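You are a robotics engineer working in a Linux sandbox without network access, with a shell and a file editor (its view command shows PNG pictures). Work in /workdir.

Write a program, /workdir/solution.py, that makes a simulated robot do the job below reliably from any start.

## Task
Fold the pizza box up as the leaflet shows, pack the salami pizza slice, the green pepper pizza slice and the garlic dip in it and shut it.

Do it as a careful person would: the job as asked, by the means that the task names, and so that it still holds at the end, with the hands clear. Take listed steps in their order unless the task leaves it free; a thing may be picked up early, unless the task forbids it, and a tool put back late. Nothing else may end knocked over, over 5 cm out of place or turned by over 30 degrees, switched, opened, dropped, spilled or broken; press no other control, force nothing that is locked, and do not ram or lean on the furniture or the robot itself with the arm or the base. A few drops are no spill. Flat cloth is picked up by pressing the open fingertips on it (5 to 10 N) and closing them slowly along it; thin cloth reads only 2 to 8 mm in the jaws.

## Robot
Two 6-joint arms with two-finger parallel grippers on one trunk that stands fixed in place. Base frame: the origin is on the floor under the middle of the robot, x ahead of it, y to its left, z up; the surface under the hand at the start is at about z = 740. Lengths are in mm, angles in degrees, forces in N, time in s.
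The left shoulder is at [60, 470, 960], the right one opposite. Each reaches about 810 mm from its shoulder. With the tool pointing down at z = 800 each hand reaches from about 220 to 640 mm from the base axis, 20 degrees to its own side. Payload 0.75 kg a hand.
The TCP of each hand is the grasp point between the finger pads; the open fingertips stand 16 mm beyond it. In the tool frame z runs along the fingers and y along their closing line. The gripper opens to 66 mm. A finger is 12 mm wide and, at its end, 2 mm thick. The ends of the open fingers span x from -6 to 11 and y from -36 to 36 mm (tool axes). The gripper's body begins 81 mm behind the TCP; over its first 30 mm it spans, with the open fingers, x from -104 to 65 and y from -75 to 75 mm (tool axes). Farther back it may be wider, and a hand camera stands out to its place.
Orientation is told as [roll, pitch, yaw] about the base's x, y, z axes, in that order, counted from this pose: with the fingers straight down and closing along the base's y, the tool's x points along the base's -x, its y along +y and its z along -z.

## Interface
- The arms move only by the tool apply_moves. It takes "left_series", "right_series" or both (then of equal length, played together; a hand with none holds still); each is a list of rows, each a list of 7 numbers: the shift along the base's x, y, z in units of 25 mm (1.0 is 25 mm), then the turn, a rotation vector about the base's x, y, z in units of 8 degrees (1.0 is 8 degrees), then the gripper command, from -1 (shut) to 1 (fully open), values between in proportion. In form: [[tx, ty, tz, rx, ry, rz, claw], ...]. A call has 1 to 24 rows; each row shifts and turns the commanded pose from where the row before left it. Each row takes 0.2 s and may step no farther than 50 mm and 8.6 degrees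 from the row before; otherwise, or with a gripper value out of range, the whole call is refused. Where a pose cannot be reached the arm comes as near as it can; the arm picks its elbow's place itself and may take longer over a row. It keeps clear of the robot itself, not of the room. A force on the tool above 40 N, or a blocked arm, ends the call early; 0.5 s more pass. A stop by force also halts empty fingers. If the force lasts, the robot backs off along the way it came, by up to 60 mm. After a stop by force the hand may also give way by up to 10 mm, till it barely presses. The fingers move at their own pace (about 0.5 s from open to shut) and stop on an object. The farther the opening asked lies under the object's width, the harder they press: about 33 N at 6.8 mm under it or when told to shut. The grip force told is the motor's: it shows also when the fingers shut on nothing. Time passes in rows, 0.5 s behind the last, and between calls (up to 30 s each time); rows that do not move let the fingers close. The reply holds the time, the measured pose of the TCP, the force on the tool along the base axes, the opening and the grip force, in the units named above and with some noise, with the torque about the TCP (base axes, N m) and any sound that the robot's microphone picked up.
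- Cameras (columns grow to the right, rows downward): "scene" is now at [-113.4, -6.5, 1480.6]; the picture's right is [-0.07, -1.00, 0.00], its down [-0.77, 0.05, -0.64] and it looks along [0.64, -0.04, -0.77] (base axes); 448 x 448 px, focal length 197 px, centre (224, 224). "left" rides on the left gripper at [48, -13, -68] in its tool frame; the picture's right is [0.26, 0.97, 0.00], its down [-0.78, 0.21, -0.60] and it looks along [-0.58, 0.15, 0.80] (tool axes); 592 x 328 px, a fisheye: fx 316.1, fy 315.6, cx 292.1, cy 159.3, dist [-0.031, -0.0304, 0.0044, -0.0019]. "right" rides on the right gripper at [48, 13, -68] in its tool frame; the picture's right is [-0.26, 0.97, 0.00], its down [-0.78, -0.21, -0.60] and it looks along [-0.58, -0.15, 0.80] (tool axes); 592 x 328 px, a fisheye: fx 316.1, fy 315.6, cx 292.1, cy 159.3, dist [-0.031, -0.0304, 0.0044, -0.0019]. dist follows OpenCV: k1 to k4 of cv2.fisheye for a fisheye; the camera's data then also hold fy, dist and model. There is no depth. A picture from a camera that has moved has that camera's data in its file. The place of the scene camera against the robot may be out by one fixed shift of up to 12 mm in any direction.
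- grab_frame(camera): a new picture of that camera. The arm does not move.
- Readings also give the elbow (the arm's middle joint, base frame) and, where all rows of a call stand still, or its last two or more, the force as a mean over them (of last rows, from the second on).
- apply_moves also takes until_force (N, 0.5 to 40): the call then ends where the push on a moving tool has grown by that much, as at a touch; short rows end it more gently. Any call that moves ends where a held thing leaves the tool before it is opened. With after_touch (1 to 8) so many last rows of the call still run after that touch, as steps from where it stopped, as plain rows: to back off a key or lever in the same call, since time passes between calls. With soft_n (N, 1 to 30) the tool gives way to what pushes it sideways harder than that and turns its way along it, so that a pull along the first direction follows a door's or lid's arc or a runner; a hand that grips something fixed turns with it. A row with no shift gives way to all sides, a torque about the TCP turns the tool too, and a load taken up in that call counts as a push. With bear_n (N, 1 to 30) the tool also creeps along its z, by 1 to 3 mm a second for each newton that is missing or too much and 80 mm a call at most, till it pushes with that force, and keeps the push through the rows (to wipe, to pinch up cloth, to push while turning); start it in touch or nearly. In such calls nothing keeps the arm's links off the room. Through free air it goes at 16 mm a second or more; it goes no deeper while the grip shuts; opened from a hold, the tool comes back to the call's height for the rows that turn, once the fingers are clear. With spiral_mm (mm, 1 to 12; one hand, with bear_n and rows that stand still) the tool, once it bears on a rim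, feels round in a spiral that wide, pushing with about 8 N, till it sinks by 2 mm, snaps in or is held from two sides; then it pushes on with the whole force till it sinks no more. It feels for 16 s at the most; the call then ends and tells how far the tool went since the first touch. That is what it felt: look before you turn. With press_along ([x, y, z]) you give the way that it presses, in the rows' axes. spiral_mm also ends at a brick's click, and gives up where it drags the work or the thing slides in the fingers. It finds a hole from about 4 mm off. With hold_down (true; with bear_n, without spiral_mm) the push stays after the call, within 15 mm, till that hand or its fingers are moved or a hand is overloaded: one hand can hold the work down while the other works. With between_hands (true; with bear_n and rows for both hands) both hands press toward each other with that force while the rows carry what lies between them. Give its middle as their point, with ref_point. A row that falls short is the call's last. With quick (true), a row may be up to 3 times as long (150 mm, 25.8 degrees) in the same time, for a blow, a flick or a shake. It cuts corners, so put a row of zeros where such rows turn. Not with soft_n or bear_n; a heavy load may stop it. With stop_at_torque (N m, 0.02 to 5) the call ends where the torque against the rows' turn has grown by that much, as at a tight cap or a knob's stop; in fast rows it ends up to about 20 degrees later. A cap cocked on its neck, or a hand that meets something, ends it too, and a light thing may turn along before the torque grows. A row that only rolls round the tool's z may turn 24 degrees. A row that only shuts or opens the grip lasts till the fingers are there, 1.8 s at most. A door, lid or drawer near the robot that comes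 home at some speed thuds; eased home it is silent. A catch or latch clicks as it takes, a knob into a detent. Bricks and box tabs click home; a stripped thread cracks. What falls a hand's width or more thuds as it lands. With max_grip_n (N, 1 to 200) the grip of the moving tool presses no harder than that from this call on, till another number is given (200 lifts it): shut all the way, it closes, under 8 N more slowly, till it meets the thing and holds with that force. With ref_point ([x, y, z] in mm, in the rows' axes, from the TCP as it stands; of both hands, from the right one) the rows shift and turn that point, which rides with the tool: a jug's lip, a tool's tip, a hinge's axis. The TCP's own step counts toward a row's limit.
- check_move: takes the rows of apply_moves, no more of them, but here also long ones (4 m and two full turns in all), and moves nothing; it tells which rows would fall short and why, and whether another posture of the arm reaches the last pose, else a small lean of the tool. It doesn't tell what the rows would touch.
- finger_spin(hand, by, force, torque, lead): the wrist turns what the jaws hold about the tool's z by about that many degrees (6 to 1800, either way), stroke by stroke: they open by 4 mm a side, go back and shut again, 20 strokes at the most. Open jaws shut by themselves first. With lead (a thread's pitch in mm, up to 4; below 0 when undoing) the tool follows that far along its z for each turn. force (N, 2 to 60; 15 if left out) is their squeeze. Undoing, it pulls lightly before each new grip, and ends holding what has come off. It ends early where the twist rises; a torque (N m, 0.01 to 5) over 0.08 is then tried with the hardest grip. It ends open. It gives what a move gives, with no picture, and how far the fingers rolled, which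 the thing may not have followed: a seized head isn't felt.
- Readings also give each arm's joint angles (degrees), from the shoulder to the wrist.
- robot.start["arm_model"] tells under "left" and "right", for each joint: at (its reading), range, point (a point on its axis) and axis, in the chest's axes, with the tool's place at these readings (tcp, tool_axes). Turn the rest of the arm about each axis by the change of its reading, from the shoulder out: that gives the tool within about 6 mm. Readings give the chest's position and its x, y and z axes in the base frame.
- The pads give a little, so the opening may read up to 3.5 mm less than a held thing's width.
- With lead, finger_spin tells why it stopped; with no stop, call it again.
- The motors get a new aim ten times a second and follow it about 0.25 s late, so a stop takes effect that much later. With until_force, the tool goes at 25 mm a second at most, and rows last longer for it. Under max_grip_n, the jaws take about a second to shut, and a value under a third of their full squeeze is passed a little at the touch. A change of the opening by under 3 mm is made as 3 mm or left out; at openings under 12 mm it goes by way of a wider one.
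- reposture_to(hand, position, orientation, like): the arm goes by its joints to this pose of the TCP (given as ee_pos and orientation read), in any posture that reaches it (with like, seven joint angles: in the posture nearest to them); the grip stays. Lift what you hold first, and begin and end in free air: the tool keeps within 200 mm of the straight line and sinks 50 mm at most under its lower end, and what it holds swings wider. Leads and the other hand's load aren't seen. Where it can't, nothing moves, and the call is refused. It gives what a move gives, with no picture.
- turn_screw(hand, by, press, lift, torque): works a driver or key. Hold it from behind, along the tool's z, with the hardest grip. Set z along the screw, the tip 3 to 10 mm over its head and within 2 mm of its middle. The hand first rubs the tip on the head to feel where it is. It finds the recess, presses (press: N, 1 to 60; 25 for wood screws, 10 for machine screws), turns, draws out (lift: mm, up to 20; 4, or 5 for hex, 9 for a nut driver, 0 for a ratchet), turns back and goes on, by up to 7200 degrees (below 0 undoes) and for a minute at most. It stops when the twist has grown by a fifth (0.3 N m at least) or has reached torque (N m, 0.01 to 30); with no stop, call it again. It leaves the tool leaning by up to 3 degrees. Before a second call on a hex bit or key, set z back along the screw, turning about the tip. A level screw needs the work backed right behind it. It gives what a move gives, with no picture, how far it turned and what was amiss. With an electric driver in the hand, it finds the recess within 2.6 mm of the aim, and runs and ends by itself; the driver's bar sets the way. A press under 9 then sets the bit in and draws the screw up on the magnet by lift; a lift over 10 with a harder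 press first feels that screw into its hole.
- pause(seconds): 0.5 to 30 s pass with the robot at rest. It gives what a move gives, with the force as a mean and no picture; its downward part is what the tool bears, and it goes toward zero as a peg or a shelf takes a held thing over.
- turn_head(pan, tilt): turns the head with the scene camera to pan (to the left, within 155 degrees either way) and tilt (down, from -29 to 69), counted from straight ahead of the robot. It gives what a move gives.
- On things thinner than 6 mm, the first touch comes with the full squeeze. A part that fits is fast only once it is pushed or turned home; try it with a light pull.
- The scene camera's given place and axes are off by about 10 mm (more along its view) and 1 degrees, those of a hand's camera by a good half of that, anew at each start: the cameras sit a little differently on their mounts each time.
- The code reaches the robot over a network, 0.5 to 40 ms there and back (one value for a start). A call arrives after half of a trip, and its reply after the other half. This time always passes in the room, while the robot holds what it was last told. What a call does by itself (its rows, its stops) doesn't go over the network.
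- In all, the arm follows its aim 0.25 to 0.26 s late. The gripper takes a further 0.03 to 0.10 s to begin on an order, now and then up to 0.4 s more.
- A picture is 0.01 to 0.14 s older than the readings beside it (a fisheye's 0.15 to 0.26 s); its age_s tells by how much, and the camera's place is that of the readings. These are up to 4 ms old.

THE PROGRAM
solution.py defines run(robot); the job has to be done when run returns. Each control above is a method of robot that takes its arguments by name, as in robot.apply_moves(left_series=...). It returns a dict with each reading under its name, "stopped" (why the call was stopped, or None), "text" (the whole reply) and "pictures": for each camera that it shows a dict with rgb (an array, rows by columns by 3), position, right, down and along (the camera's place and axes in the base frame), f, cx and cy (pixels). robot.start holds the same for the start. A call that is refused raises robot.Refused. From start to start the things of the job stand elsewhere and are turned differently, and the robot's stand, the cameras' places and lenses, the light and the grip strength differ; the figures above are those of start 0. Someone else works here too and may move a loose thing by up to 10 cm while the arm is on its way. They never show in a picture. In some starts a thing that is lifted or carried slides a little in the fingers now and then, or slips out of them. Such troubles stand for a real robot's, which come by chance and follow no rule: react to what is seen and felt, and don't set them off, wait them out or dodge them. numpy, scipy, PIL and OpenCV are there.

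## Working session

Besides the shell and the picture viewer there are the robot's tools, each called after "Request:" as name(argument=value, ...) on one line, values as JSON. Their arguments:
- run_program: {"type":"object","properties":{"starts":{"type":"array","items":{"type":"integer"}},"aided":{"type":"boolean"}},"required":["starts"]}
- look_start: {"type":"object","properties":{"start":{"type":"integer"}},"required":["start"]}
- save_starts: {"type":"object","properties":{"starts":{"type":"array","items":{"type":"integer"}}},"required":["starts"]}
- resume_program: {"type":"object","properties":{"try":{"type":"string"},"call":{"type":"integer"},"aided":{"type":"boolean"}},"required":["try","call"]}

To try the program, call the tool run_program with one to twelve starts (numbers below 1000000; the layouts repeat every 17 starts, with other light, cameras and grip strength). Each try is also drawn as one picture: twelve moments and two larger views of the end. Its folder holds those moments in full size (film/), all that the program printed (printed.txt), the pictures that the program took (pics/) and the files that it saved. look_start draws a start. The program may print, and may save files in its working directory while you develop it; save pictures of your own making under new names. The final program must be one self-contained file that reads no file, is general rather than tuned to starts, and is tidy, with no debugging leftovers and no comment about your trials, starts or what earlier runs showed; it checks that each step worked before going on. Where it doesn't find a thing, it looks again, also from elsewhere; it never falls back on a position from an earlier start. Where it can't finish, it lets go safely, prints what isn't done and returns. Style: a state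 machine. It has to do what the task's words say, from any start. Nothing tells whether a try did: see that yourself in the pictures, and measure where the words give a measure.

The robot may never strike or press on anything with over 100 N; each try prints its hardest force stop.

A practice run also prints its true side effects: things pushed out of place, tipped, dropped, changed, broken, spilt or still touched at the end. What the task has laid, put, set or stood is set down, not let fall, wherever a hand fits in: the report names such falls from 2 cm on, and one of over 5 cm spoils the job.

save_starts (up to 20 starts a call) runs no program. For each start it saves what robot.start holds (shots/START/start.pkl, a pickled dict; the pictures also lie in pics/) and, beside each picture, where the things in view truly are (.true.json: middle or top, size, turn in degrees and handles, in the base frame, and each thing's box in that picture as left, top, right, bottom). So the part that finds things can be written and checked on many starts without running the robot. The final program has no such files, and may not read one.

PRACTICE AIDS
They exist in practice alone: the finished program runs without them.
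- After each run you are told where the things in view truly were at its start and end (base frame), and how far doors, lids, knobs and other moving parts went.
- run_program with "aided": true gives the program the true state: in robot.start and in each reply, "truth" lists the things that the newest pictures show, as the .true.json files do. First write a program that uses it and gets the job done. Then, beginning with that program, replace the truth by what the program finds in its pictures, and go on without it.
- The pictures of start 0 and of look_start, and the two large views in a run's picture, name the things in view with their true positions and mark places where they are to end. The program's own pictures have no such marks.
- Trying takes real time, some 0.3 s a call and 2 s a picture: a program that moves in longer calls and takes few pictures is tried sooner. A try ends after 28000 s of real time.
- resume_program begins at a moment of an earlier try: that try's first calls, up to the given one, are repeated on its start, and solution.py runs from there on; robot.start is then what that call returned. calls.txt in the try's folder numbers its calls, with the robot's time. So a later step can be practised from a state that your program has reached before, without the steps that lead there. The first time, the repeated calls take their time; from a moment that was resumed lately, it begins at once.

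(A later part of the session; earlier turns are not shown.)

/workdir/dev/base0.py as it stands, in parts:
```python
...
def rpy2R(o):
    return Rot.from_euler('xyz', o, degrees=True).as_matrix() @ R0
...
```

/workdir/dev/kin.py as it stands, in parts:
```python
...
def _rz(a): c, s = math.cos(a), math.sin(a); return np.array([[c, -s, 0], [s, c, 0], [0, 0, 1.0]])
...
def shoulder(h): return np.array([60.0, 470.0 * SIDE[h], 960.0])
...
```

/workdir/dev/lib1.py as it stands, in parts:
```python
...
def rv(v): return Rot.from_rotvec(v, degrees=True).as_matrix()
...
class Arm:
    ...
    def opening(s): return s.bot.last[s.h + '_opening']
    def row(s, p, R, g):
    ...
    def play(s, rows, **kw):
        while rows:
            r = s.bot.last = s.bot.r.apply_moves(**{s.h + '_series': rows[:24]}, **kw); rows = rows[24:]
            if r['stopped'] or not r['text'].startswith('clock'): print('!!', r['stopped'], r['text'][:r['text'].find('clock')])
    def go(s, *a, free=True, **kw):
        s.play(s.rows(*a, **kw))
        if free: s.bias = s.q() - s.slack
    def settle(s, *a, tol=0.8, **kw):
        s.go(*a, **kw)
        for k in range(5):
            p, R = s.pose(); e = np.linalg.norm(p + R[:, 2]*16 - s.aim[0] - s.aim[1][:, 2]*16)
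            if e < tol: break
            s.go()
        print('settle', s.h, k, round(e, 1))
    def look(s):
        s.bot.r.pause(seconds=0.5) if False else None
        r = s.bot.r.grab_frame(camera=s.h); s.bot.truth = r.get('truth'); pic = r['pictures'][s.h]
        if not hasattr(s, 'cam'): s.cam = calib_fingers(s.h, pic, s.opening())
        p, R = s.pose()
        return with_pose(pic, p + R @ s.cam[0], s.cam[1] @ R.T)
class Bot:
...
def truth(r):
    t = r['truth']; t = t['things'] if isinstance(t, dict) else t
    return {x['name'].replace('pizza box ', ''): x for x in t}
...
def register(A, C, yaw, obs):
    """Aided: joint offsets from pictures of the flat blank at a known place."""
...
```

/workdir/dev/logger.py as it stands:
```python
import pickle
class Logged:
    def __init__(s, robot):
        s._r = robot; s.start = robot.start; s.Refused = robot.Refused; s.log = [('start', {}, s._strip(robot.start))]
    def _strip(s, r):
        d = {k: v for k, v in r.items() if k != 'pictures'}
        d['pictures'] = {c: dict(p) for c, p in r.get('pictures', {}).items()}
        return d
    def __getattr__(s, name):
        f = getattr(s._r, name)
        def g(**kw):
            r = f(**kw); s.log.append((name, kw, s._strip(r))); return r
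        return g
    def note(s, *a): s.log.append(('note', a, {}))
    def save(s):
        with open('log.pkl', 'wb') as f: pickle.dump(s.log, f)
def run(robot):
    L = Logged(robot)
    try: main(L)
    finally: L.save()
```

```bash
cd /workdir/dev; cat >> lib1.py <<'EOF'
class Aid:
    def __init__(s, B): s.B = B; s.obs = {'left': [], 'right': []}; s.T = {}; s.up()
    def up(s):
        s.T.update(truth(s.B.last)); b = s.T['pizza box']; s.C = np.array(b['centre'][:2] + [740.]); s.yaw = b['yaw']; s.Rb = _rz(math.radians(s.yaw))
    def W(s, u, v, z): return s.C + s.Rb @ [u, v, z]
    def O(s, yw, tilt=(0, 0, 0)): return s.Rb @ rv(tilt) @ rpy2R([0, 0, yw])
    def reg(s, A):
        A.go(n=2); s.up(); register(A, s.C, s.yaw, s.obs[A.h])
    def ang(s, n): s.T.update(truth(s.B.last)); return s.T[n]['now'] if n in s.T else None
    def all(s):
        T = truth(s.B.last); b = T.get('pizza box', {})
        return '%s %s t%s ' % (b.get('centre'), b.get('yaw'), b.get('tilt')) + ' '.join('%s=%.0f' % (''.join(w[0] for w in k.split()) if ' ' in k else k, v['now']) for k, v in T.items() if abs(v.get('now', 0)) > 1)
def push(A, p, depth):
    r = p - shoulder(A.h); r[2] = 0; r /= np.linalg.norm(r)
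    return p - depth * (np.array([0, 0, 1]) + 0.28 * r)
TIP = (0.7, 0, 16)
EOF
cat > e5.py <<'EOF'
def main(robot):
    B = Bot(robot); A = B.R; Lh = B.L; X = Aid(B); W = X.W; O = X.O; out = []
    Lh.go(W(110, 240, 80), O(-90, (-50, 0, 0)))
    for p, R in [(W(0, -20, 180), O(0, (0, 25, 0))), (W(40, -100, 140), O(90)), (W(110, -40, 70), O(90))]:
        A.go(p, R); X.reg(A)
    for t0, depth, sq, u0 in [(3, 5, 1, 84), (5, 5, 1, 84), (7, 5, 1, 84), (4, 8, 2, 84), (4, 8, 1, 76), (4, 4, 0.5, 88)]:
        w = 135.5 - u0 + 6; IN = np.array([0.7, w/2, 16])
        A.go(W(u0, -30, 45), O(90, (0, t0, 0)), about=IN, w=w); X.reg(A)
        A.settle(W(u0, -30, 9), O(90, (0, t0, 0)), about=IN)
        A.go(push(A, W(u0, -30, 3), depth), about=IN, free=False, n=3)
        s = 't0 %d depth %d sq %.1f u0 %d: ' % (t0, depth, sq, u0) + 'Fz %.0f ' % B.last['right_wrist_force'][2]
        piv = A.aim[0] + A.aim[1] @ IN; w = 135.5 - u0 - sq; IN = np.array([0.7, w/2, 16])
        A.play(A.row(piv - A.aim[1] @ IN, A.aim[1], w/33 - 1)); A.go(free=False)
        s += 'open %.1f f %.1f |' % (A.opening(), B.last['right_finger_force'])
        for t in (-4, -12, -24, -36):
            A.go(piv, O(90, (0, t, 0)), about=IN, free=False, turn=4)
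            a = X.ang('right side'); s += ' %d:%.1f(%.1f,%.1f)' % (t, a, A.opening(), B.last['right_finger_force'])
            if a < 1: break
        A.go(w=66, free=False, n=2); s += ' rel ' + X.all()
        A.go(A.aim[0] + [0, 0, 50]); out.append(s)
        if X.ang('right side') > 2: Lh.look(); A.look(); break
    print('\n'.join(out))
EOF
cat base0.py kin.py flatfit.py lib1.py logger.py e5.py > ../solution.py
```

```text
(no output)
```

Request:
run_program(starts=[3], aided=true)

```text
start 3: the program ran to its end; ended at 92 s after 98 calls; force stops 0; side effects: none; picture: runs/007_start3/film.png
truly, at the start (base frame, mm): pizza box middle [329.0, -65.0, 741.0], turned -5.0 degrees; salami pizza slice middle [440.0, 452.0, 761.0], turned -89.0 degrees; pizza box inside top [329.0, -63.0, 743.0], turned -5.0 degrees; green pepper pizza slice middle [353.0, 450.0, 761.0], turned 91.0 degrees; garlic dip middle [258.0, 449.0, 764.0], turned -89.0 degrees; pizza box left back ear middle [228.0, 60.0, 741.0], turned to 0.0 degrees (shut 90.0, open 0.0); pizza box back wall middle [339.0, 51.0, 741.0], turned to -0.0 degrees (shut 90.0, open 0.0); pizza box left side middle [218.0, -55.0, 741.0], turned to 0.0 degrees (shut 90.0, open 0.0); pizza box left lid wing middle [248.0, 174.0, 741.0], turned to 0.0 degrees (shut 90.0, open 0.0); pizza box lid middle [349.0, 162.0, 741.0], turned to 0.0 degrees (shut 90.0, open 0.0); pizza serving board middle [348.0, 450.0, 746.0], turned -89.0 degrees; pizza box right back ear middle [449.0, 41.0, 741.0], turned to 0.0 degrees (shut 90.0, open 0.0); pizza box right lid wing middle [450.0, 156.0, 741.0], turned to 0.0 degrees (shut 90.0, open 0.0); pizza box lid flap middle [358.0, 268.0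, 741.0], turned to 0.0 degrees (shut 90.0, open 0.0); pizza box right side middle [440.0, -74.0, 741.0], turned to 0.0 degrees (shut 90.0, open 0.0); pizza box left front ear middle [208.0, -172.0, 741.0], turned to -0.0 degrees (shut 90.0, open 0.0)
truly, at the end (base frame, mm): pizza box middle [307.0, -61.0, 742.0], turned -8.0 degrees; salami pizza slice middle [440.0, 452.0, 761.0], turned -89.0 degrees; pizza box inside top [308.0, -59.0, 743.0], turned -8.0 degrees; green pepper pizza slice middle [353.0, 450.0, 761.0], turned 91.0 degrees; garlic dip middle [258.0, 449.0, 764.0], turned -89.0 degrees; pizza box right side middle [417.0, -77.0, 742.0], turned to 0.0 degrees (shut 90.0, open 0.0); pizza box right lid wing middle [441.0, 153.0, 742.0], turned to 0.0 degrees (shut 90.0, open 0.0); pizza box right front ear middle [400.0, -193.0, 742.0], turned to 0.0 degrees (shut 90.0, open 0.0); pizza box lid middle [340.0, 164.0, 741.0], turned to -0.0 degrees (shut 90.0, open 0.0); pizza box right back ear middle [434.0, 38.0, 742.0], turned to 0.0 degrees (shut 90.0, open 0.0); pizza box front wall middle [291.0, -176.0, 742.0], turned to 0.0 degrees (shut 90.0, open 0.0); pizza box lid flap middle [356.0, 270.0, 741.0], turned to 0.0 degrees (shut 90.0, open 0.0); pizza box wall top middle [287.0, -203.0, 742.0], turned to 0.0 degrees (shut 90.0, open 0.0); pizza box back wall middle [324.0, 54.0, 742.0], turned to 0.0 degrees (shut 90.0, open 0.0); pizza box inner wall middle [283.0, -230.0, 742.0], turned to 0.0 degrees (shut 90.0, open 0.0); pizza box left lid wing middle [241.0, 182.0, 741.0], turned to 0.0 degrees (shut 90.0, open 0.0)
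truly, parts that move: pizza box left back ear turns from 90 (shut) to 0 (open) degrees: 0 at the start, 0 to 0 on the way, 0 at the end; pizza box back wall turns from 90 (shut) to 0 (open) degrees: -0 at the start, -0 to -0 on the way, 0 at the end; pizza box left side turns from 90 (shut) to 0 (open) degrees: 0 at the start, 0 to 0 on the way, 0 at the end; pizza box left lid wing turns from 90 (shut) to 0 (open) degrees: 0 at the start, 0 to 0 on the way, 0 at the end; pizza box lid turns from 90 (shut) to 0 (open) degrees: 0 at the start, 0 to 0 on the way, -0 at the end; pizza box right back ear turns from 90 (shut) to 0 (open) degrees: 0 at the start, 0 to 0 on the way, 0 at the end; pizza box right lid wing turns from 90 (shut) to 0 (open) degrees: 0 at the start, 0 to 0 on the way, 0 at the end; pizza box lid flap turns from 90 (shut) to 0 (open) degrees: 0 at the start, 0 to 0 on the way, 0 at the end
calib right [-5.4 -2.8 -3.1 -0.3 -0.2  0.4] 0.12443256142193816
register [-3.7  4.5  2.2  2.   0.2 -1.3] 117 0.05 dq [ 0.2 -0.5  0.5  1.8 -1.6  0.6] dp [-1.2 -0.5 -0.6] res [ 0.1  0.1  0.1 -0.2  0.   0.2]
register [ 2.2 -4.7 -0.6 -0.3  0.   0.2] 178 0.03 dq [ 0.2 -0.8  1.3  1.6 -1.9  0.3] dp [ 2.3 -3.1 -0.2] res [-1.4  2.   0.4  0.4 -0.1  0.1]
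register [ 0.  -2.9 -2.3  0.   0.  -0.1] 111 0.13 dq [-0.4 -0.1  0.6  1.7 -1.9 -0.2] dp [-2.1 -3.8  0.8] res [-1.   2.6  1.3 -0.2  0.3  0.2]
register [-0.8  0.6 -0.3  0.2 -0.2  0.1] 102 0.04 dq [-0.5  0.2  0.3  1.7 -1.9 -0.3] dp [-4.2 -2.6  1.8] res [-0.4  1.2  0.9 -0.3  0.4 -0.1]
settle right 4 3.7
register [-1.2 -2.1  0.2 -0.3 -0.  -0.2] 103 0.13 dq [-0.7  0.4  0.   1.6 -1.8 -0.4] dp [-6.7 -4.4  2.8] res [0.4 2.2 0.3 0.6 0.1 0.3]
settle right 4 2.8
register [ 0.7  2.4 -0.3  0.2 -0.2  0.4] 105 0.15 dq [-0.7  0.5  0.   1.6 -1.9 -0.5] dp [-6.2 -1.7  2.9] res [-0.3  0.1  0.6 -0.5  0.5 -0.9]
settle right 4 1.1
register [-0.3 -0.3 -0.1  0.1 -0.1 -0.2] 107 0.22 dq [-0.7  0.5 -0.   1.6 -1.9 -0.5] dp [-6.3 -1.8  3. ] res [-0.1  0.1  0.4 -0.3  0.2  0.4]
settle right 3 0.6
register [ 0.9  0.6  0.2  0.1 -0.1  0.4] 108 0.34 dq [-0.7  0.5 -0.   1.6 -1.9 -0.5] dp [-5.8 -1.1  3. ] res [-1.  -0.6  0.1 -0.2  0.1 -1. ]
settle right 4 2.5
register [-1.5 -1.9  0.1  0.  -0.1 -0.2] 103 0.06 dq [-0.7  0.5 -0.   1.6 -1.9 -0.5] dp [-7.  -2.9  3.4] res [ 0.6  1.  -0.  -0.   0.2  0.5]
settle right 4 3.3
t0 3 depth 5 sq 1.0 u0 84: Fz 2 open 50.0 f 0.0 | -4:0.0(50.0,0.4) rel [324.0, -64.0, 742.0] -6.0 t0 
t0 5 depth 5 sq 1.0 u0 84: Fz 6 open 51.1 f 0.4 | -4:0.0(50.9,0.1) rel [321.0, -63.0, 742.0] -6.0 t0 
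t0 7 depth 5 sq 1.0 u0 84: Fz 8 open 50.9 f 1.0 | -4:0.0(50.8,0.2) rel [318.0, -62.0, 742.0] -7.0 t0 
t0 4 depth 8 sq 2.0 u0 84: Fz 12 open 49.0 f 0.0 | -4:0.0(49.0,0.0) rel [314.0, -61.0, 742.0] -7.0 t0 
t0 4 depth 8 sq 1.0 u0 76: Fz 12 open 58.5 f 0.7 | -4:0.0(58.1,0.0) rel [312.0, -61.0, 741.0] -8.0 t0 
t0 4 depth 4 sq 0.5 u0 88: Fz 3 open 46.8 f 0.4 | -4:0.0(46.4,0.0) rel [307.0, -61.0, 742.0] -8.0 t0
```

```bash
cd /workdir; ls; ls dev runs; cat dev/base0.py dev/kin.py
```

```text
dev
pics
runs
shots
solution.py
start0
dev:
an1.py
an10.py
an2.py
an3.py
an4.py
an5.py
an6.py
an7.py
an8.py
an9.py
base0.py
cal.pkl
e1.py
e2.py
e3.py
e4.py
e5.py
flatfit.py
kin.py
lib1.py
logger.py
mont.py

runs:
002_start2
003_start2
004_start3
005_start3
006_start14
006_start3
006_start9
007_start3
import math, time
import numpy as np
import cv2
from scipy.spatial.transform import Rotation as Rot

R0 = np.diag([-1.0, 1.0, -1.0])
def rpy2R(o):
    return Rot.from_euler('xyz', o, degrees=True).as_matrix() @ R0
def R2rpy(R):
    return Rot.from_matrix(R @ R0).as_euler('xyz', degrees=True)
def rays(pic, uv):
    uv = np.asarray(uv, float).reshape(-1, 2)
    x = (uv[:, 0] - pic['cx']) / pic['f']; y = (uv[:, 1] - pic['cy']) / pic.get('fy', pic['f'])
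    if pic.get('model') == 'fisheye':
        k = pic['dist']; rd = np.hypot(x, y) + 1e-12; t = rd.copy()
        for _ in range(12):
            t2 = t * t
            f = t * (1 + t2 * (k[0] + t2 * (k[1] + t2 * (k[2] + t2 * k[3])))) - rd
            t -= f / (1 + t2 * (3 * k[0] + t2 * (5 * k[1] + t2 * (7 * k[2] + t2 * 9 * k[3]))))
        d = np.c_[np.sin(t) * x / rd, np.sin(t) * y / rd, np.cos(t)]
    else:
        d = np.c_[x, y, np.ones_like(x)]; d /= np.linalg.norm(d, axis=1)[:, None]
    return d @ np.array([pic['right'], pic['down'], pic['along']])
def project(pic, P):
    P = np.asarray(P, float).reshape(-1, 3)
    c = (P - pic['position']) @ np.array([pic['right'], pic['down'], pic['along']]).T
    if pic.get('model') == 'fisheye':
        k = pic['dist']; r = np.hypot(c[:, 0], c[:, 1]) + 1e-12; t = np.minimum(np.arctan2(r, c[:, 2]), 1.35); t2 = t * t
        s = t * (1 + t2 * (k[0] + t2 * (k[1] + t2 * (k[2] + t2 * k[3])))) / r
    else:
        s = 1 / np.maximum(c[:, 2], 1e-6)
    return np.c_[pic['cx'] + pic['f'] * c[:, 0] * s, pic['cy'] + pic.get('fy', pic['f']) * c[:, 1] * s]
def onplane(pic, uv, z):
    d = rays(pic, uv); p = np.asarray(pic['position'])
    return p + d * ((z - p[2]) / d[:, 2])[:, None]

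class Arms:
    def __init__(s, robot):
        s.r = robot; s.last = robot.start
        s.cmd = {h: [np.array(robot.start[h + '_ee_pos'], float), rpy2R(robot.start[h + '_orientation']), 1.0] for h in ('left', 'right')}
    def pos(s, h): return np.array(s.last[h + '_ee_pos'], float)
    def rot(s, h): return rpy2R(s.last[h + '_orientation'])
    def go(s, h, p=None, R=None, g=None, step=40, turn=8, still=0, **kw):
        p0, Q0, g0 = s.cmd[h]
        p = p0 if p is None else np.array(p, float); R = Q0 if R is None else R; g = g0 if g is None else g
        rv = Rot.from_matrix(R @ Q0.T).as_rotvec(degrees=True)
        n = max(1, math.ceil(np.linalg.norm(p - p0) / step), math.ceil(np.linalg.norm(rv) / turn))
        rows = [list((p - p0) / n / 25) + list(rv / n / 8) + [g] for _ in range(n)] + [[0] * 6 + [g]] * still
        while rows:
            s.last = s.r.apply_moves(**{h + '_series': [[float(x) for x in r] for r in rows[:24]]}, **kw); rows = rows[24:]
        s.cmd[h] = [p, R, g]
        print(h, 'cmd', p.round(1), R2rpy(R).round(1), 'got', s.last[h + '_ee_pos'], s.last[h + '_orientation'], 'F', s.last[h + '_wrist_force'], 'stop', s.last['stopped'])
        return s.last
SIDE = {'left': 1.0, 'right': -1.0}
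def _rz(a): c, s = math.cos(a), math.sin(a); return np.array([[c, -s, 0], [s, c, 0], [0, 0, 1.0]])
def _ry(a): c, s = math.cos(a), math.sin(a); return np.array([[c, 0, s], [0, 1.0, 0], [-s, 0, c]])
def shoulder(h): return np.array([60.0, 470.0 * SIDE[h], 960.0])
def fk(h, q):
    """q: six joint angles in degrees."""
    q = np.radians(q); m = -SIDE[h]
    R = _rz(m * q[0]) @ _ry(q[1])
    p = shoulder(h) + R @ [60.0, 0, 300.0]
    R = R @ _ry(q[2])
    p = p + R @ [0, 0, 300.0]
    R = R @ _rz(m * q[3]) @ _ry(q[4]) @ _rz(m * q[5])
    return p + R @ [0, 0, 199.8], R
def ik(h, p, R, like=None):
    m = -SIDE[h]
    w = np.asarray(p, float) - R[:, 2] * 199.8 - shoulder(h)
    a0 = math.atan2(w[1], w[0]); r = math.hypot(w[0], w[1]); d = math.hypot(r, w[2])
    L1, L2 = math.hypot(60, 300), 300.0
    if d > L1 + L2 or d < 50: return None
    e = math.acos((d * d - L1 * L1 - L2 * L2) / (2 * L1 * L2))
    b = math.atan2(r, w[2]) - math.atan2(L2 * math.sin(e), L1 + L2 * math.cos(e))
    off = math.atan2(60, 300)
    a1 = b - off; a2 = e + off
    M = (_rz(a0) @ _ry(a1 + a2)).T @ R
    a4 = math.acos(max(-1, min(1, M[2, 2]))); a3 = math.atan2(M[1, 2], M[0, 2]); a5 = math.atan2(M[2, 1], -M[2, 0])
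    sols = [np.degrees([m * a0, a1, a2, m * a3, a4, m * a5]), np.degrees([m * a0, a1, a2, m * (a3 + math.pi), -a4, m * (a5 + math.pi)])]
    sols = [(s + 180) % 360 - 180 for s in sols]
    like = np.array([0, 0, 90, 0, 90, 0]) if like is None else np.asarray(like)
    return min(sols, key=lambda s: abs(s[3] - like[3]) + 0.5 * abs(s[4] - like[4]))
def q6(j): return np.array([j[0], j[1], j[3], j[4], j[5], j[6]], float)
def jac(h, q):
    p, R = fk(h, q); J = np.zeros((6, 6))
    for j in range(6):
        d = np.array(q, float); d[j] += 0.01
        p2, R2 = fk(h, d)
        J[:3, j] = (p2 - p) / 0.01; J[3:, j] = Rot.from_matrix(R2 @ R.T).as_rotvec(degrees=True) / 0.01
    return J
```

```bash
cd /workdir; cat dev/flatfit.py dev/lib1.py dev/logger.py dev/e5.py dev/mont.py
```

```text
from scipy.optimize import least_squares
from scipy.ndimage import map_coordinates
HALF = [(0,-195.5),(30,-195.5),None,(68,-195.5),(84,-195.5),(84,-148),None,(90,-147.5),(124,-147.5),(134,-128),(134,-90),None,(135.5,-88),(135.5,88),None,(134,90),(134,125),(124,143.5),(90,143.5),None,(82,146),(100,155),(113,171),(122,190),(122,290),(82,306),None,(77,314),(65,353.6),(0,353.6)]
def outline_pts(half=HALF, ds=5):
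    P=[];N=[]
    for a,b in zip(half[:-1],half[1:]):
        if a is None or b is None: continue
        a=np.array(a,float);b=np.array(b,float);l=np.linalg.norm(b-a);t=(b-a)/l;n=np.array([t[1],-t[0]])
        for s in np.arange(3,l-2,ds):
            for m in (1,-1): P.append((a+t*s)*[m,1]);N.append(n*[m,1])
    return np.array(P),np.array(N)
def moved(pic,x):
    R=Rot.from_rotvec(x[3:6],degrees=True).as_matrix()
    q=dict(pic); q['position']=np.asarray(pic['position'])+x[:3]
    for k in ('right','down','along'): q[k]=R@pic[k]
    return q
def chroma(pic):
    f=cv2.GaussianBlur(pic['rgb'].astype(np.float32),(0,0),0.8)
    return (f[...,0]-f[...,1])/(f[...,0]+f[...,1]+10), f.max(2)
def fit_flat(pic,C,yaw,half=HALF,ranges=(30,18,10,5,3,3)):
    P2,N2=outline_pts(half); Rb=_rz(math.radians(yaw))
    P=np.c_[P2,np.zeros(len(P2))]@Rb.T+[C[0],C[1],743]; N=np.c_[N2,np.zeros(len(N2))]@Rb.T
    P[:,2]-=np.where(((pic['position']-P)*N).sum(1)>0,1.5,0)
    ch,br=chroma(pic); x=np.zeros(6); H,W=ch.shape
    for rg in ranges:
        q=moved(pic,x); a=project(q,P); T=np.cross(N,[0,0,1.]); t=project(q,P+T)-a; t/=np.linalg.norm(t,axis=1)[:,None]; n=np.c_[t[:,1],-t[:,0]]
        n*=np.sign(((project(q,P+N)-a)*n).sum(1))[:,None]
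        s=np.arange(-rg-2,rg+2.1,0.5); S=a[:,None]+n[:,None]*s[None,:,None]
        v=map_coordinates(ch,[S[...,1]-.5,S[...,0]-.5],order=1); b=map_coordinates(br,[S[...,1]-.5,S[...,0]-.5],order=1)
        g=v[:,:-8]-v[:,8:]; g[(b[:,:-8]<80)|(b[:,8:]<60)]=0
        g2=v[:,2:-6]-v[:,6:-2]; g2[g<0.08]=0
        j=g2.argmax(1); ok=g2.max(1)>0.03; d=s[4:-4][j]
        def res(x): return np.r_[((project(moved(pic,x),P[ok])-a[ok])*n[ok]).sum(1)-d[ok], x[:3]/20, x[3:]/6]
        x=least_squares(res,x,loss='cauchy',f_scale=max(0.6,rg/5)).x
    r=res(x)[:-6]
    return x,ok.sum(),np.median(abs(r))
from scipy.optimize import least_squares
from scipy.ndimage import map_coordinates
np.set_printoptions(precision=1,suppress=True,linewidth=200)
PLAY = np.array([0.30, 0.60, 0.40, 0.35, 0.12, 0.28])
CAM = {'left': (np.array([46.5, -11.9, -67.5]), np.array([[0.256, 0.967, 0.0], [-0.776, 0.2055, -0.596], [-0.576, 0.153, 0.803]])),
       'right': (np.array([46.8, 13.4, -67.7]), np.array([[-0.256, 0.967, 0.0], [-0.776, -0.2055, -0.596], [-0.576, -0.153, 0.803]]))}
def rv(v): return Rot.from_rotvec(v, degrees=True).as_matrix()
def finger_pts(w):
    xa, xb, a, b, c, d, t = 5.7, -4.2, 0.356, 0.1, 0.202, 0.442, 1.89
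    P = []; T = []; I = []
    for s in (1, -1):
        for o, dr, ls in [([xb, s*w, 16], [-a, s*b, -1], np.arange(2, 40, 2.)), ([xa, s*(w+t), 16], [c, s*d, -1], np.arange(2, 20, 1.)), ([xb, s*w, 16], [1, 0, 0], np.arange(1.5, 9, .7))]:
            for l in ls: P.append(np.array(o) + l*np.array(dr)); T.append(dr); I.append([2, s*(w+2), 5.])
    return np.array(P), np.array(T), np.array(I)
def with_pose(pic, p, A):
    q = dict(pic); q['position'] = p; q['right'], q['down'], q['along'] = A
    return q
def calib_fingers(h, pic, opening):
    p0, A0 = CAM[h]; u, _, vt = np.linalg.svd(A0); A0 = u @ vt
    cam = lambda x: with_pose(pic, p0 + x[:3], A0 @ rv(x[3:]).T)
    P, T, I = finger_pts(opening / 2)
    def normals(q):
        a = project(q, P); t = project(q, P + T*.1) - a; t /= np.linalg.norm(t, axis=1)[:, None]; n = np.c_[t[:, 1], -t[:, 0]]
        return a, n * -np.sign(((project(q, I) - a) * n).sum(1))[:, None]
    g = cv2.GaussianBlur(pic['rgb'].astype(np.float32).max(2), (0, 0), 0.8); gb = cv2.GaussianBlur(np.minimum(g, 130), (0, 0), 2.5)
    q = cam(np.zeros(6)); a, n = normals(q)
    G = np.array(np.meshgrid(*[np.arange(-15, 15.1, 1.5)]*3)).reshape(3, -1).T
    A = project(q, (P[None] - G[:, None]).reshape(-1, 3)).reshape(len(G), -1, 2)
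    at = lambda k: map_coordinates(gb, [A[..., 1] + k*n[:, 1], A[..., 0] + k*n[:, 0]], order=1, mode='nearest')
    x = np.r_[G[(at(3) - at(-3)).mean(1).argmax()], 0, 0, 0]
    for rg in (6, 4, 2):
        a, n = normals(cam(x)); s = np.arange(-rg-1, rg+1.01, .25); S = a[:, None] + n[:, None]*s[None, :, None]
        v = map_coordinates(g, [S[..., 1]-.5, S[..., 0]-.5], order=1, mode='nearest'); gr = v[:, 8:] - v[:, :-8]
        ok = (gr.max(1) > 15) & (a[:, 1] < 324) & (a[:, 0] > 3) & (a[:, 0] < 588); e = a + n*s[4:-4][gr.argmax(1)][:, None]
        sol = least_squares(lambda x: np.r_[((project(cam(x), P) - e)*n).sum(1)*ok, x[:3]/10, x[3:]], x, loss='cauchy', f_scale=0.7); x = sol.x
    print('calib', h, x, np.median(abs(sol.fun[:-6][ok])))
    return p0 + x[:3], A0 @ rv(x[3:]).T

class Arm:
    def __init__(s, bot, h):
        s.bot = bot; s.h = h; s.g = 1.0
        s.cp, s.cR = s.read(); s.cp = s.cp + [0, 0, 8]; s.cR = R0.copy()
        s.qc = ik(h, s.cp, s.cR); s.slack = s.qc.copy(); s.bias = s.q() - s.slack
        s.dq = np.zeros(6); s.dp = np.zeros(3); s.aim = s.pose()
    def read(s): return np.array(s.bot.last[s.h + '_ee_pos'], float), rpy2R(s.bot.last[s.h + '_orientation'])
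    def q(s): return ik(s.h, *s.read(), q6(s.bot.last[s.h + '_joint angles']))
    def pose(s):
        p, R = fk(s.h, s.q() + s.dq); return p + s.dp, R
    def tip(s, y=0.0):
        p, R = s.pose(); return p + R @ [0, y, 16]
    def opening(s): return s.bot.last[s.h + '_opening']
    def row(s, p, R, g):
        q = ik(s.h, p - s.dp, R, s.qc)
        if q is None: raise RuntimeError('out of reach %s %s' % (s.h, p))
        want = q - s.dq - s.bias; d = want - s.slack
        s.qc = np.where(abs(d) > 0.03, want + PLAY*np.sign(d), s.qc); s.slack = np.clip(s.slack, s.qc - PLAY, s.qc + PLAY)
        cp, cR = fk(s.h, s.qc); r = np.r_[(cp - s.cp)/25, Rot.from_matrix(cR @ s.cR.T).as_rotvec(degrees=True)/8]
        s.cp, s.cR, s.g, s.aim = cp, cR, g, (p, R)
        n = int(max(np.linalg.norm(r[:3])/1.95, np.linalg.norm(r[3:])/1.06)) + 1
        return [[float(v) for v in r/n] + [float(g)]] * n
    def rows(s, p=None, R=None, w=None, step=30, turn=6, about=(0, 0, 0), n=1):
        p0, Q0 = s.aim; g0 = s.g; about = np.array(about, float); a0 = p0 + Q0 @ about
        R = Q0 if R is None else R; a1 = a0 if p is None else np.array(p, float); g = g0 if w is None else w/33 - 1
        v = Rot.from_matrix(R @ Q0.T).as_rotvec(degrees=True)
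        n = max(n, math.ceil(np.linalg.norm(a1 - a0)/step), math.ceil(np.linalg.norm(v)/turn)); out = []
        for k in range(1, n + 1):
            Q = rv(v*k/n) @ Q0; out += s.row(a0 + (a1 - a0)*k/n - Q @ about, Q, g0 + (g - g0)*k/n)
        return out
    def play(s, rows, **kw):
        while rows:
            r = s.bot.last = s.bot.r.apply_moves(**{s.h + '_series': rows[:24]}, **kw); rows = rows[24:]
            if r['stopped'] or not r['text'].startswith('clock'): print('!!', r['stopped'], r['text'][:r['text'].find('clock')])
    def go(s, *a, free=True, **kw):
        s.play(s.rows(*a, **kw))
        if free: s.bias = s.q() - s.slack
    def settle(s, *a, tol=0.8, **kw):
        s.go(*a, **kw)
        for k in range(5):
            p, R = s.pose(); e = np.linalg.norm(p + R[:, 2]*16 - s.aim[0] - s.aim[1][:, 2]*16)
            if e < tol: break
            s.go()
        print('settle', s.h, k, round(e, 1))
    def look(s):
        s.bot.r.pause(seconds=0.5) if False else None
        r = s.bot.r.grab_frame(camera=s.h); s.bot.truth = r.get('truth'); pic = r['pictures'][s.h]
        if not hasattr(s, 'cam'): s.cam = calib_fingers(s.h, pic, s.opening())
        p, R = s.pose()
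        return with_pose(pic, p + R @ s.cam[0], s.cam[1] @ R.T)
class Bot:
    def __init__(s, r):
        s.r = r; s.last = r.start; s.L = Arm(s, 'left'); s.R = Arm(s, 'right')
def truth(r):
    t = r['truth']; t = t['things'] if isinstance(t, dict) else t
    return {x['name'].replace('pizza box ', ''): x for x in t}
def show(B, A, tag=''):
    T = truth(B.last); b = T.get('pizza box', {})
    print(tag, 'tip', A.tip(), 'err', A.pose()[0] - A.aim[0], 'F', B.last[A.h + '_wrist_force'], 'open', A.opening(), B.last[A.h + '_finger_force'], 'box', b.get('centre'), b.get('yaw'), b.get('tilt'), {k: v['now'] for k, v in T.items() if abs(v.get('now', 0)) > 0.5})
def register(A, C, yaw, obs):
    """Aided: joint offsets from pictures of the flat blank at a known place."""
    pic = A.look(); x, n, r = fit_flat(pic, C, yaw); q = moved(pic, x)
    obs.append((A.q(), q['position'], np.array([q['right'], q['down'], q['along']])))
    def res(z):
        out = []
        for qq, p, M in obs:
            pp, R = fk(A.h, qq + z[:6]); out += list((pp + z[6:] + R @ A.cam[0] - p)/1.0) + list(Rot.from_matrix((A.cam[1] @ R.T).T @ M).as_rotvec(degrees=True)/0.4)
        return np.r_[out, z[:6]/2, z[6:]/3]
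    sol = least_squares(res, np.zeros(9)); A.dq = sol.x[:6]
    pp, R = fk(A.h, A.q() + A.dq); Rm = obs[-1][2].T @ A.cam[1]
    A.dp = obs[-1][1] + Rm @ ([0, 0, 16] - A.cam[0]) - (pp + R @ [0, 0, 16]); A.aim = A.pose()
    print('register', x, n, round(r, 2), 'dq', A.dq, 'dp', A.dp, 'res', sol.fun[-15:-9])
class Aid:
    def __init__(s, B): s.B = B; s.obs = {'left': [], 'right': []}; s.T = {}; s.up()
    def up(s):
        s.T.update(truth(s.B.last)); b = s.T['pizza box']; s.C = np.array(b['centre'][:2] + [740.]); s.yaw = b['yaw']; s.Rb = _rz(math.radians(s.yaw))
    def W(s, u, v, z): return s.C + s.Rb @ [u, v, z]
    def O(s, yw, tilt=(0, 0, 0)): return s.Rb @ rv(tilt) @ rpy2R([0, 0, yw])
    def reg(s, A):
        A.go(n=2); s.up(); register(A, s.C, s.yaw, s.obs[A.h])
    def ang(s, n): s.T.update(truth(s.B.last)); return s.T[n]['now'] if n in s.T else None
    def all(s):
        T = truth(s.B.last); b = T.get('pizza box', {})
        return '%s %s t%s ' % (b.get('centre'), b.get('yaw'), b.get('tilt')) + ' '.join('%s=%.0f' % (''.join(w[0] for w in k.split()) if ' ' in k else k, v['now']) for k, v in T.items() if abs(v.get('now', 0)) > 1)
def push(A, p, depth):
    r = p - shoulder(A.h); r[2] = 0; r /= np.linalg.norm(r)
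    return p - depth * (np.array([0, 0, 1]) + 0.28 * r)
TIP = (0.7, 0, 16)
import pickle
class Logged:
    def __init__(s, robot):
        s._r = robot; s.start = robot.start; s.Refused = robot.Refused; s.log = [('start', {}, s._strip(robot.start))]
    def _strip(s, r):
        d = {k: v for k, v in r.items() if k != 'pictures'}
        d['pictures'] = {c: dict(p) for c, p in r.get('pictures', {}).items()}
        return d
    def __getattr__(s, name):
        f = getattr(s._r, name)
        def g(**kw):
            r = f(**kw); s.log.append((name, kw, s._strip(r))); return r
        return g
    def note(s, *a): s.log.append(('note', a, {}))
    def save(s):
        with open('log.pkl', 'wb') as f: pickle.dump(s.log, f)
def run(robot):
    L = Logged(robot)
    try: main(L)
    finally: L.save()
def main(robot):
    B = Bot(robot); A = B.R; Lh = B.L; X = Aid(B); W = X.W; O = X.O; out = []
    Lh.go(W(110, 240, 80), O(-90, (-50, 0, 0)))
    for p, R in [(W(0, -20, 180), O(0, (0, 25, 0))), (W(40, -100, 140), O(90)), (W(110, -40, 70), O(90))]:
        A.go(p, R); X.reg(A)
    for t0, depth, sq, u0 in [(3, 5, 1, 84), (5, 5, 1, 84), (7, 5, 1, 84), (4, 8, 2, 84), (4, 8, 1, 76), (4, 4, 0.5, 88)]:
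        w = 135.5 - u0 + 6; IN = np.array([0.7, w/2, 16])
        A.go(W(u0, -30, 45), O(90, (0, t0, 0)), about=IN, w=w); X.reg(A)
        A.settle(W(u0, -30, 9), O(90, (0, t0, 0)), about=IN)
        A.go(push(A, W(u0, -30, 3), depth), about=IN, free=False, n=3)
        s = 't0 %d depth %d sq %.1f u0 %d: ' % (t0, depth, sq, u0) + 'Fz %.0f ' % B.last['right_wrist_force'][2]
        piv = A.aim[0] + A.aim[1] @ IN; w = 135.5 - u0 - sq; IN = np.array([0.7, w/2, 16])
        A.play(A.row(piv - A.aim[1] @ IN, A.aim[1], w/33 - 1)); A.go(free=False)
        s += 'open %.1f f %.1f |' % (A.opening(), B.last['right_finger_force'])
        for t in (-4, -12, -24, -36):
            A.go(piv, O(90, (0, t, 0)), about=IN, free=False, turn=4)
            a = X.ang('right side'); s += ' %d:%.1f(%.1f,%.1f)' % (t, a, A.opening(), B.last['right_finger_force'])
            if a < 1: break
        A.go(w=66, free=False, n=2); s += ' rel ' + X.all()
        A.go(A.aim[0] + [0, 0, 50]); out.append(s)
        if X.ang('right side') > 2: Lh.look(); A.look(); break
    print('\n'.join(out))
import sys,glob
from PIL import Image, ImageDraw
def mont(fs,out='/tmp/a.png',cols=3,scale=1.0,rot=True):
    ims=[]
    for f in fs:
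        im=Image.open(f).convert('RGB')
        if rot and im.size[0]==592: im=im.rotate(180)
        elif im.size==(448,448): im=im.crop((0,40,448,288)).resize((592,328),Image.LANCZOS)
        im=im.resize((int(im.size[0]*scale),int(im.size[1]*scale)),Image.LANCZOS)
        ImageDraw.Draw(im).text((30,3),f.split('/')[-1],fill=(255,0,0))
        ims.append(im)
    w,h=ims[0].size
    W=Image.new('RGB',(w*min(cols,len(ims)),h*((len(ims)+cols-1)//cols)))
    for j,im in enumerate(ims): W.paste(im,((j%cols)*w,(j//cols)*h))
    W.save(out)
if __name__=='__main__':
    mont(sys.argv[3:],cols=int(sys.argv[1]),scale=float(sys.argv[2]))
```

```bash
cd /workdir; ls runs/007_start3 runs/007_start3/film runs/005_start3/film; cat runs/007_start3/printed.txt | tail -40; cat shots/3/*.true.json | head -c 5000; ls shots/3 pics | head -30
```

```text
runs/005_start3/film:
00_0s.png
01_6s.png
02_11s.png
03_16s.png
04_22s.png
05_27s.png
06_27s.png
07_32s.png
08_38s.png
09_45s.png
10_51s.png
11_51s.png

runs/007_start3:
calls.txt
film
film.png
log.pkl
pics
printed.txt
solution.py

runs/007_start3/film:
00_0s.png
01_11s.png
02_17s.png
03_28s.png
04_34s.png
05_45s.png
06_50s.png
07_61s.png
08_67s.png
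09_78s.png
10_83s.png
11_92s.png
calib right [-5.4 -2.8 -3.1 -0.3 -0.2  0.4] 0.12443256142193816
register [-3.7  4.5  2.2  2.   0.2 -1.3] 117 0.05 dq [ 0.2 -0.5  0.5  1.8 -1.6  0.6] dp [-1.2 -0.5 -0.6] res [ 0.1  0.1  0.1 -0.2  0.   0.2]
register [ 2.2 -4.7 -0.6 -0.3  0.   0.2] 178 0.03 dq [ 0.2 -0.8  1.3  1.6 -1.9  0.3] dp [ 2.3 -3.1 -0.2] res [-1.4  2.   0.4  0.4 -0.1  0.1]
register [ 0.  -2.9 -2.3  0.   0.  -0.1] 111 0.13 dq [-0.4 -0.1  0.6  1.7 -1.9 -0.2] dp [-2.1 -3.8  0.8] res [-1.   2.6  1.3 -0.2  0.3  0.2]
register [-0.8  0.6 -0.3  0.2 -0.2  0.1] 102 0.04 dq [-0.5  0.2  0.3  1.7 -1.9 -0.3] dp [-4.2 -2.6  1.8] res [-0.4  1.2  0.9 -0.3  0.4 -0.1]
settle right 4 3.7
register [-1.2 -2.1  0.2 -0.3 -0.  -0.2] 103 0.13 dq [-0.7  0.4  0.   1.6 -1.8 -0.4] dp [-6.7 -4.4  2.8] res [0.4 2.2 0.3 0.6 0.1 0.3]
settle right 4 2.8
register [ 0.7  2.4 -0.3  0.2 -0.2  0.4] 105 0.15 dq [-0.7  0.5  0.   1.6 -1.9 -0.5] dp [-6.2 -1.7  2.9] res [-0.3  0.1  0.6 -0.5  0.5 -0.9]
settle right 4 1.1
register [-0.3 -0.3 -0.1  0.1 -0.1 -0.2] 107 0.22 dq [-0.7  0.5 -0.   1.6 -1.9 -0.5] dp [-6.3 -1.8  3. ] res [-0.1  0.1  0.4 -0.3  0.2  0.4]
settle right 3 0.6
register [ 0.9  0.6  0.2  0.1 -0.1  0.4] 108 0.34 dq [-0.7  0.5 -0.   1.6 -1.9 -0.5] dp [-5.8 -1.1  3. ] res [-1.  -0.6  0.1 -0.2  0.1 -1. ]
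settle right 4 2.5
register [-1.5 -1.9  0.1  0.  -0.1 -0.2] 103 0.06 dq [-0.7  0.5 -0.   1.6 -1.9 -0.5] dp [-7.  -2.9  3.4] res [ 0.6  1.  -0.  -0.   0.2  0.5]
settle right 4 3.3
t0 3 depth 5 sq 1.0 u0 84: Fz 2 open 50.0 f 0.0 | -4:0.0(50.0,0.4) rel [324.0, -64.0, 742.0] -6.0 t0 
t0 5 depth 5 sq 1.0 u0 84: Fz 6 open 51.1 f 0.4 | -4:0.0(50.9,0.1) rel [321.0, -63.0, 742.0] -6.0 t0 
t0 7 depth 5 sq 1.0 u0 84: Fz 8 open 50.9 f 1.0 | -4:0.0(50.8,0.2) rel [318.0, -62.0, 742.0] -7.0 t0 
t0 4 depth 8 sq 2.0 u0 84: Fz 12 open 49.0 f 0.0 | -4:0.0(49.0,0.0) rel [314.0, -61.0, 742.0] -7.0 t0 
t0 4 depth 8 sq 1.0 u0 76: Fz 12 open 58.5 f 0.7 | -4:0.0(58.1,0.0) rel [312.0, -61.0, 741.0] -8.0 t0 
t0 4 depth 4 sq 0.5 u0 88: Fz 3 open 46.8 f 0.4 | -4:0.0(46.4,0.0) rel [307.0, -61.0, 742.0] -8.0 t0 
pics:

shots/3:
pics
start.pklcat: 'shots/3/*.true.json': No such file or directory
```

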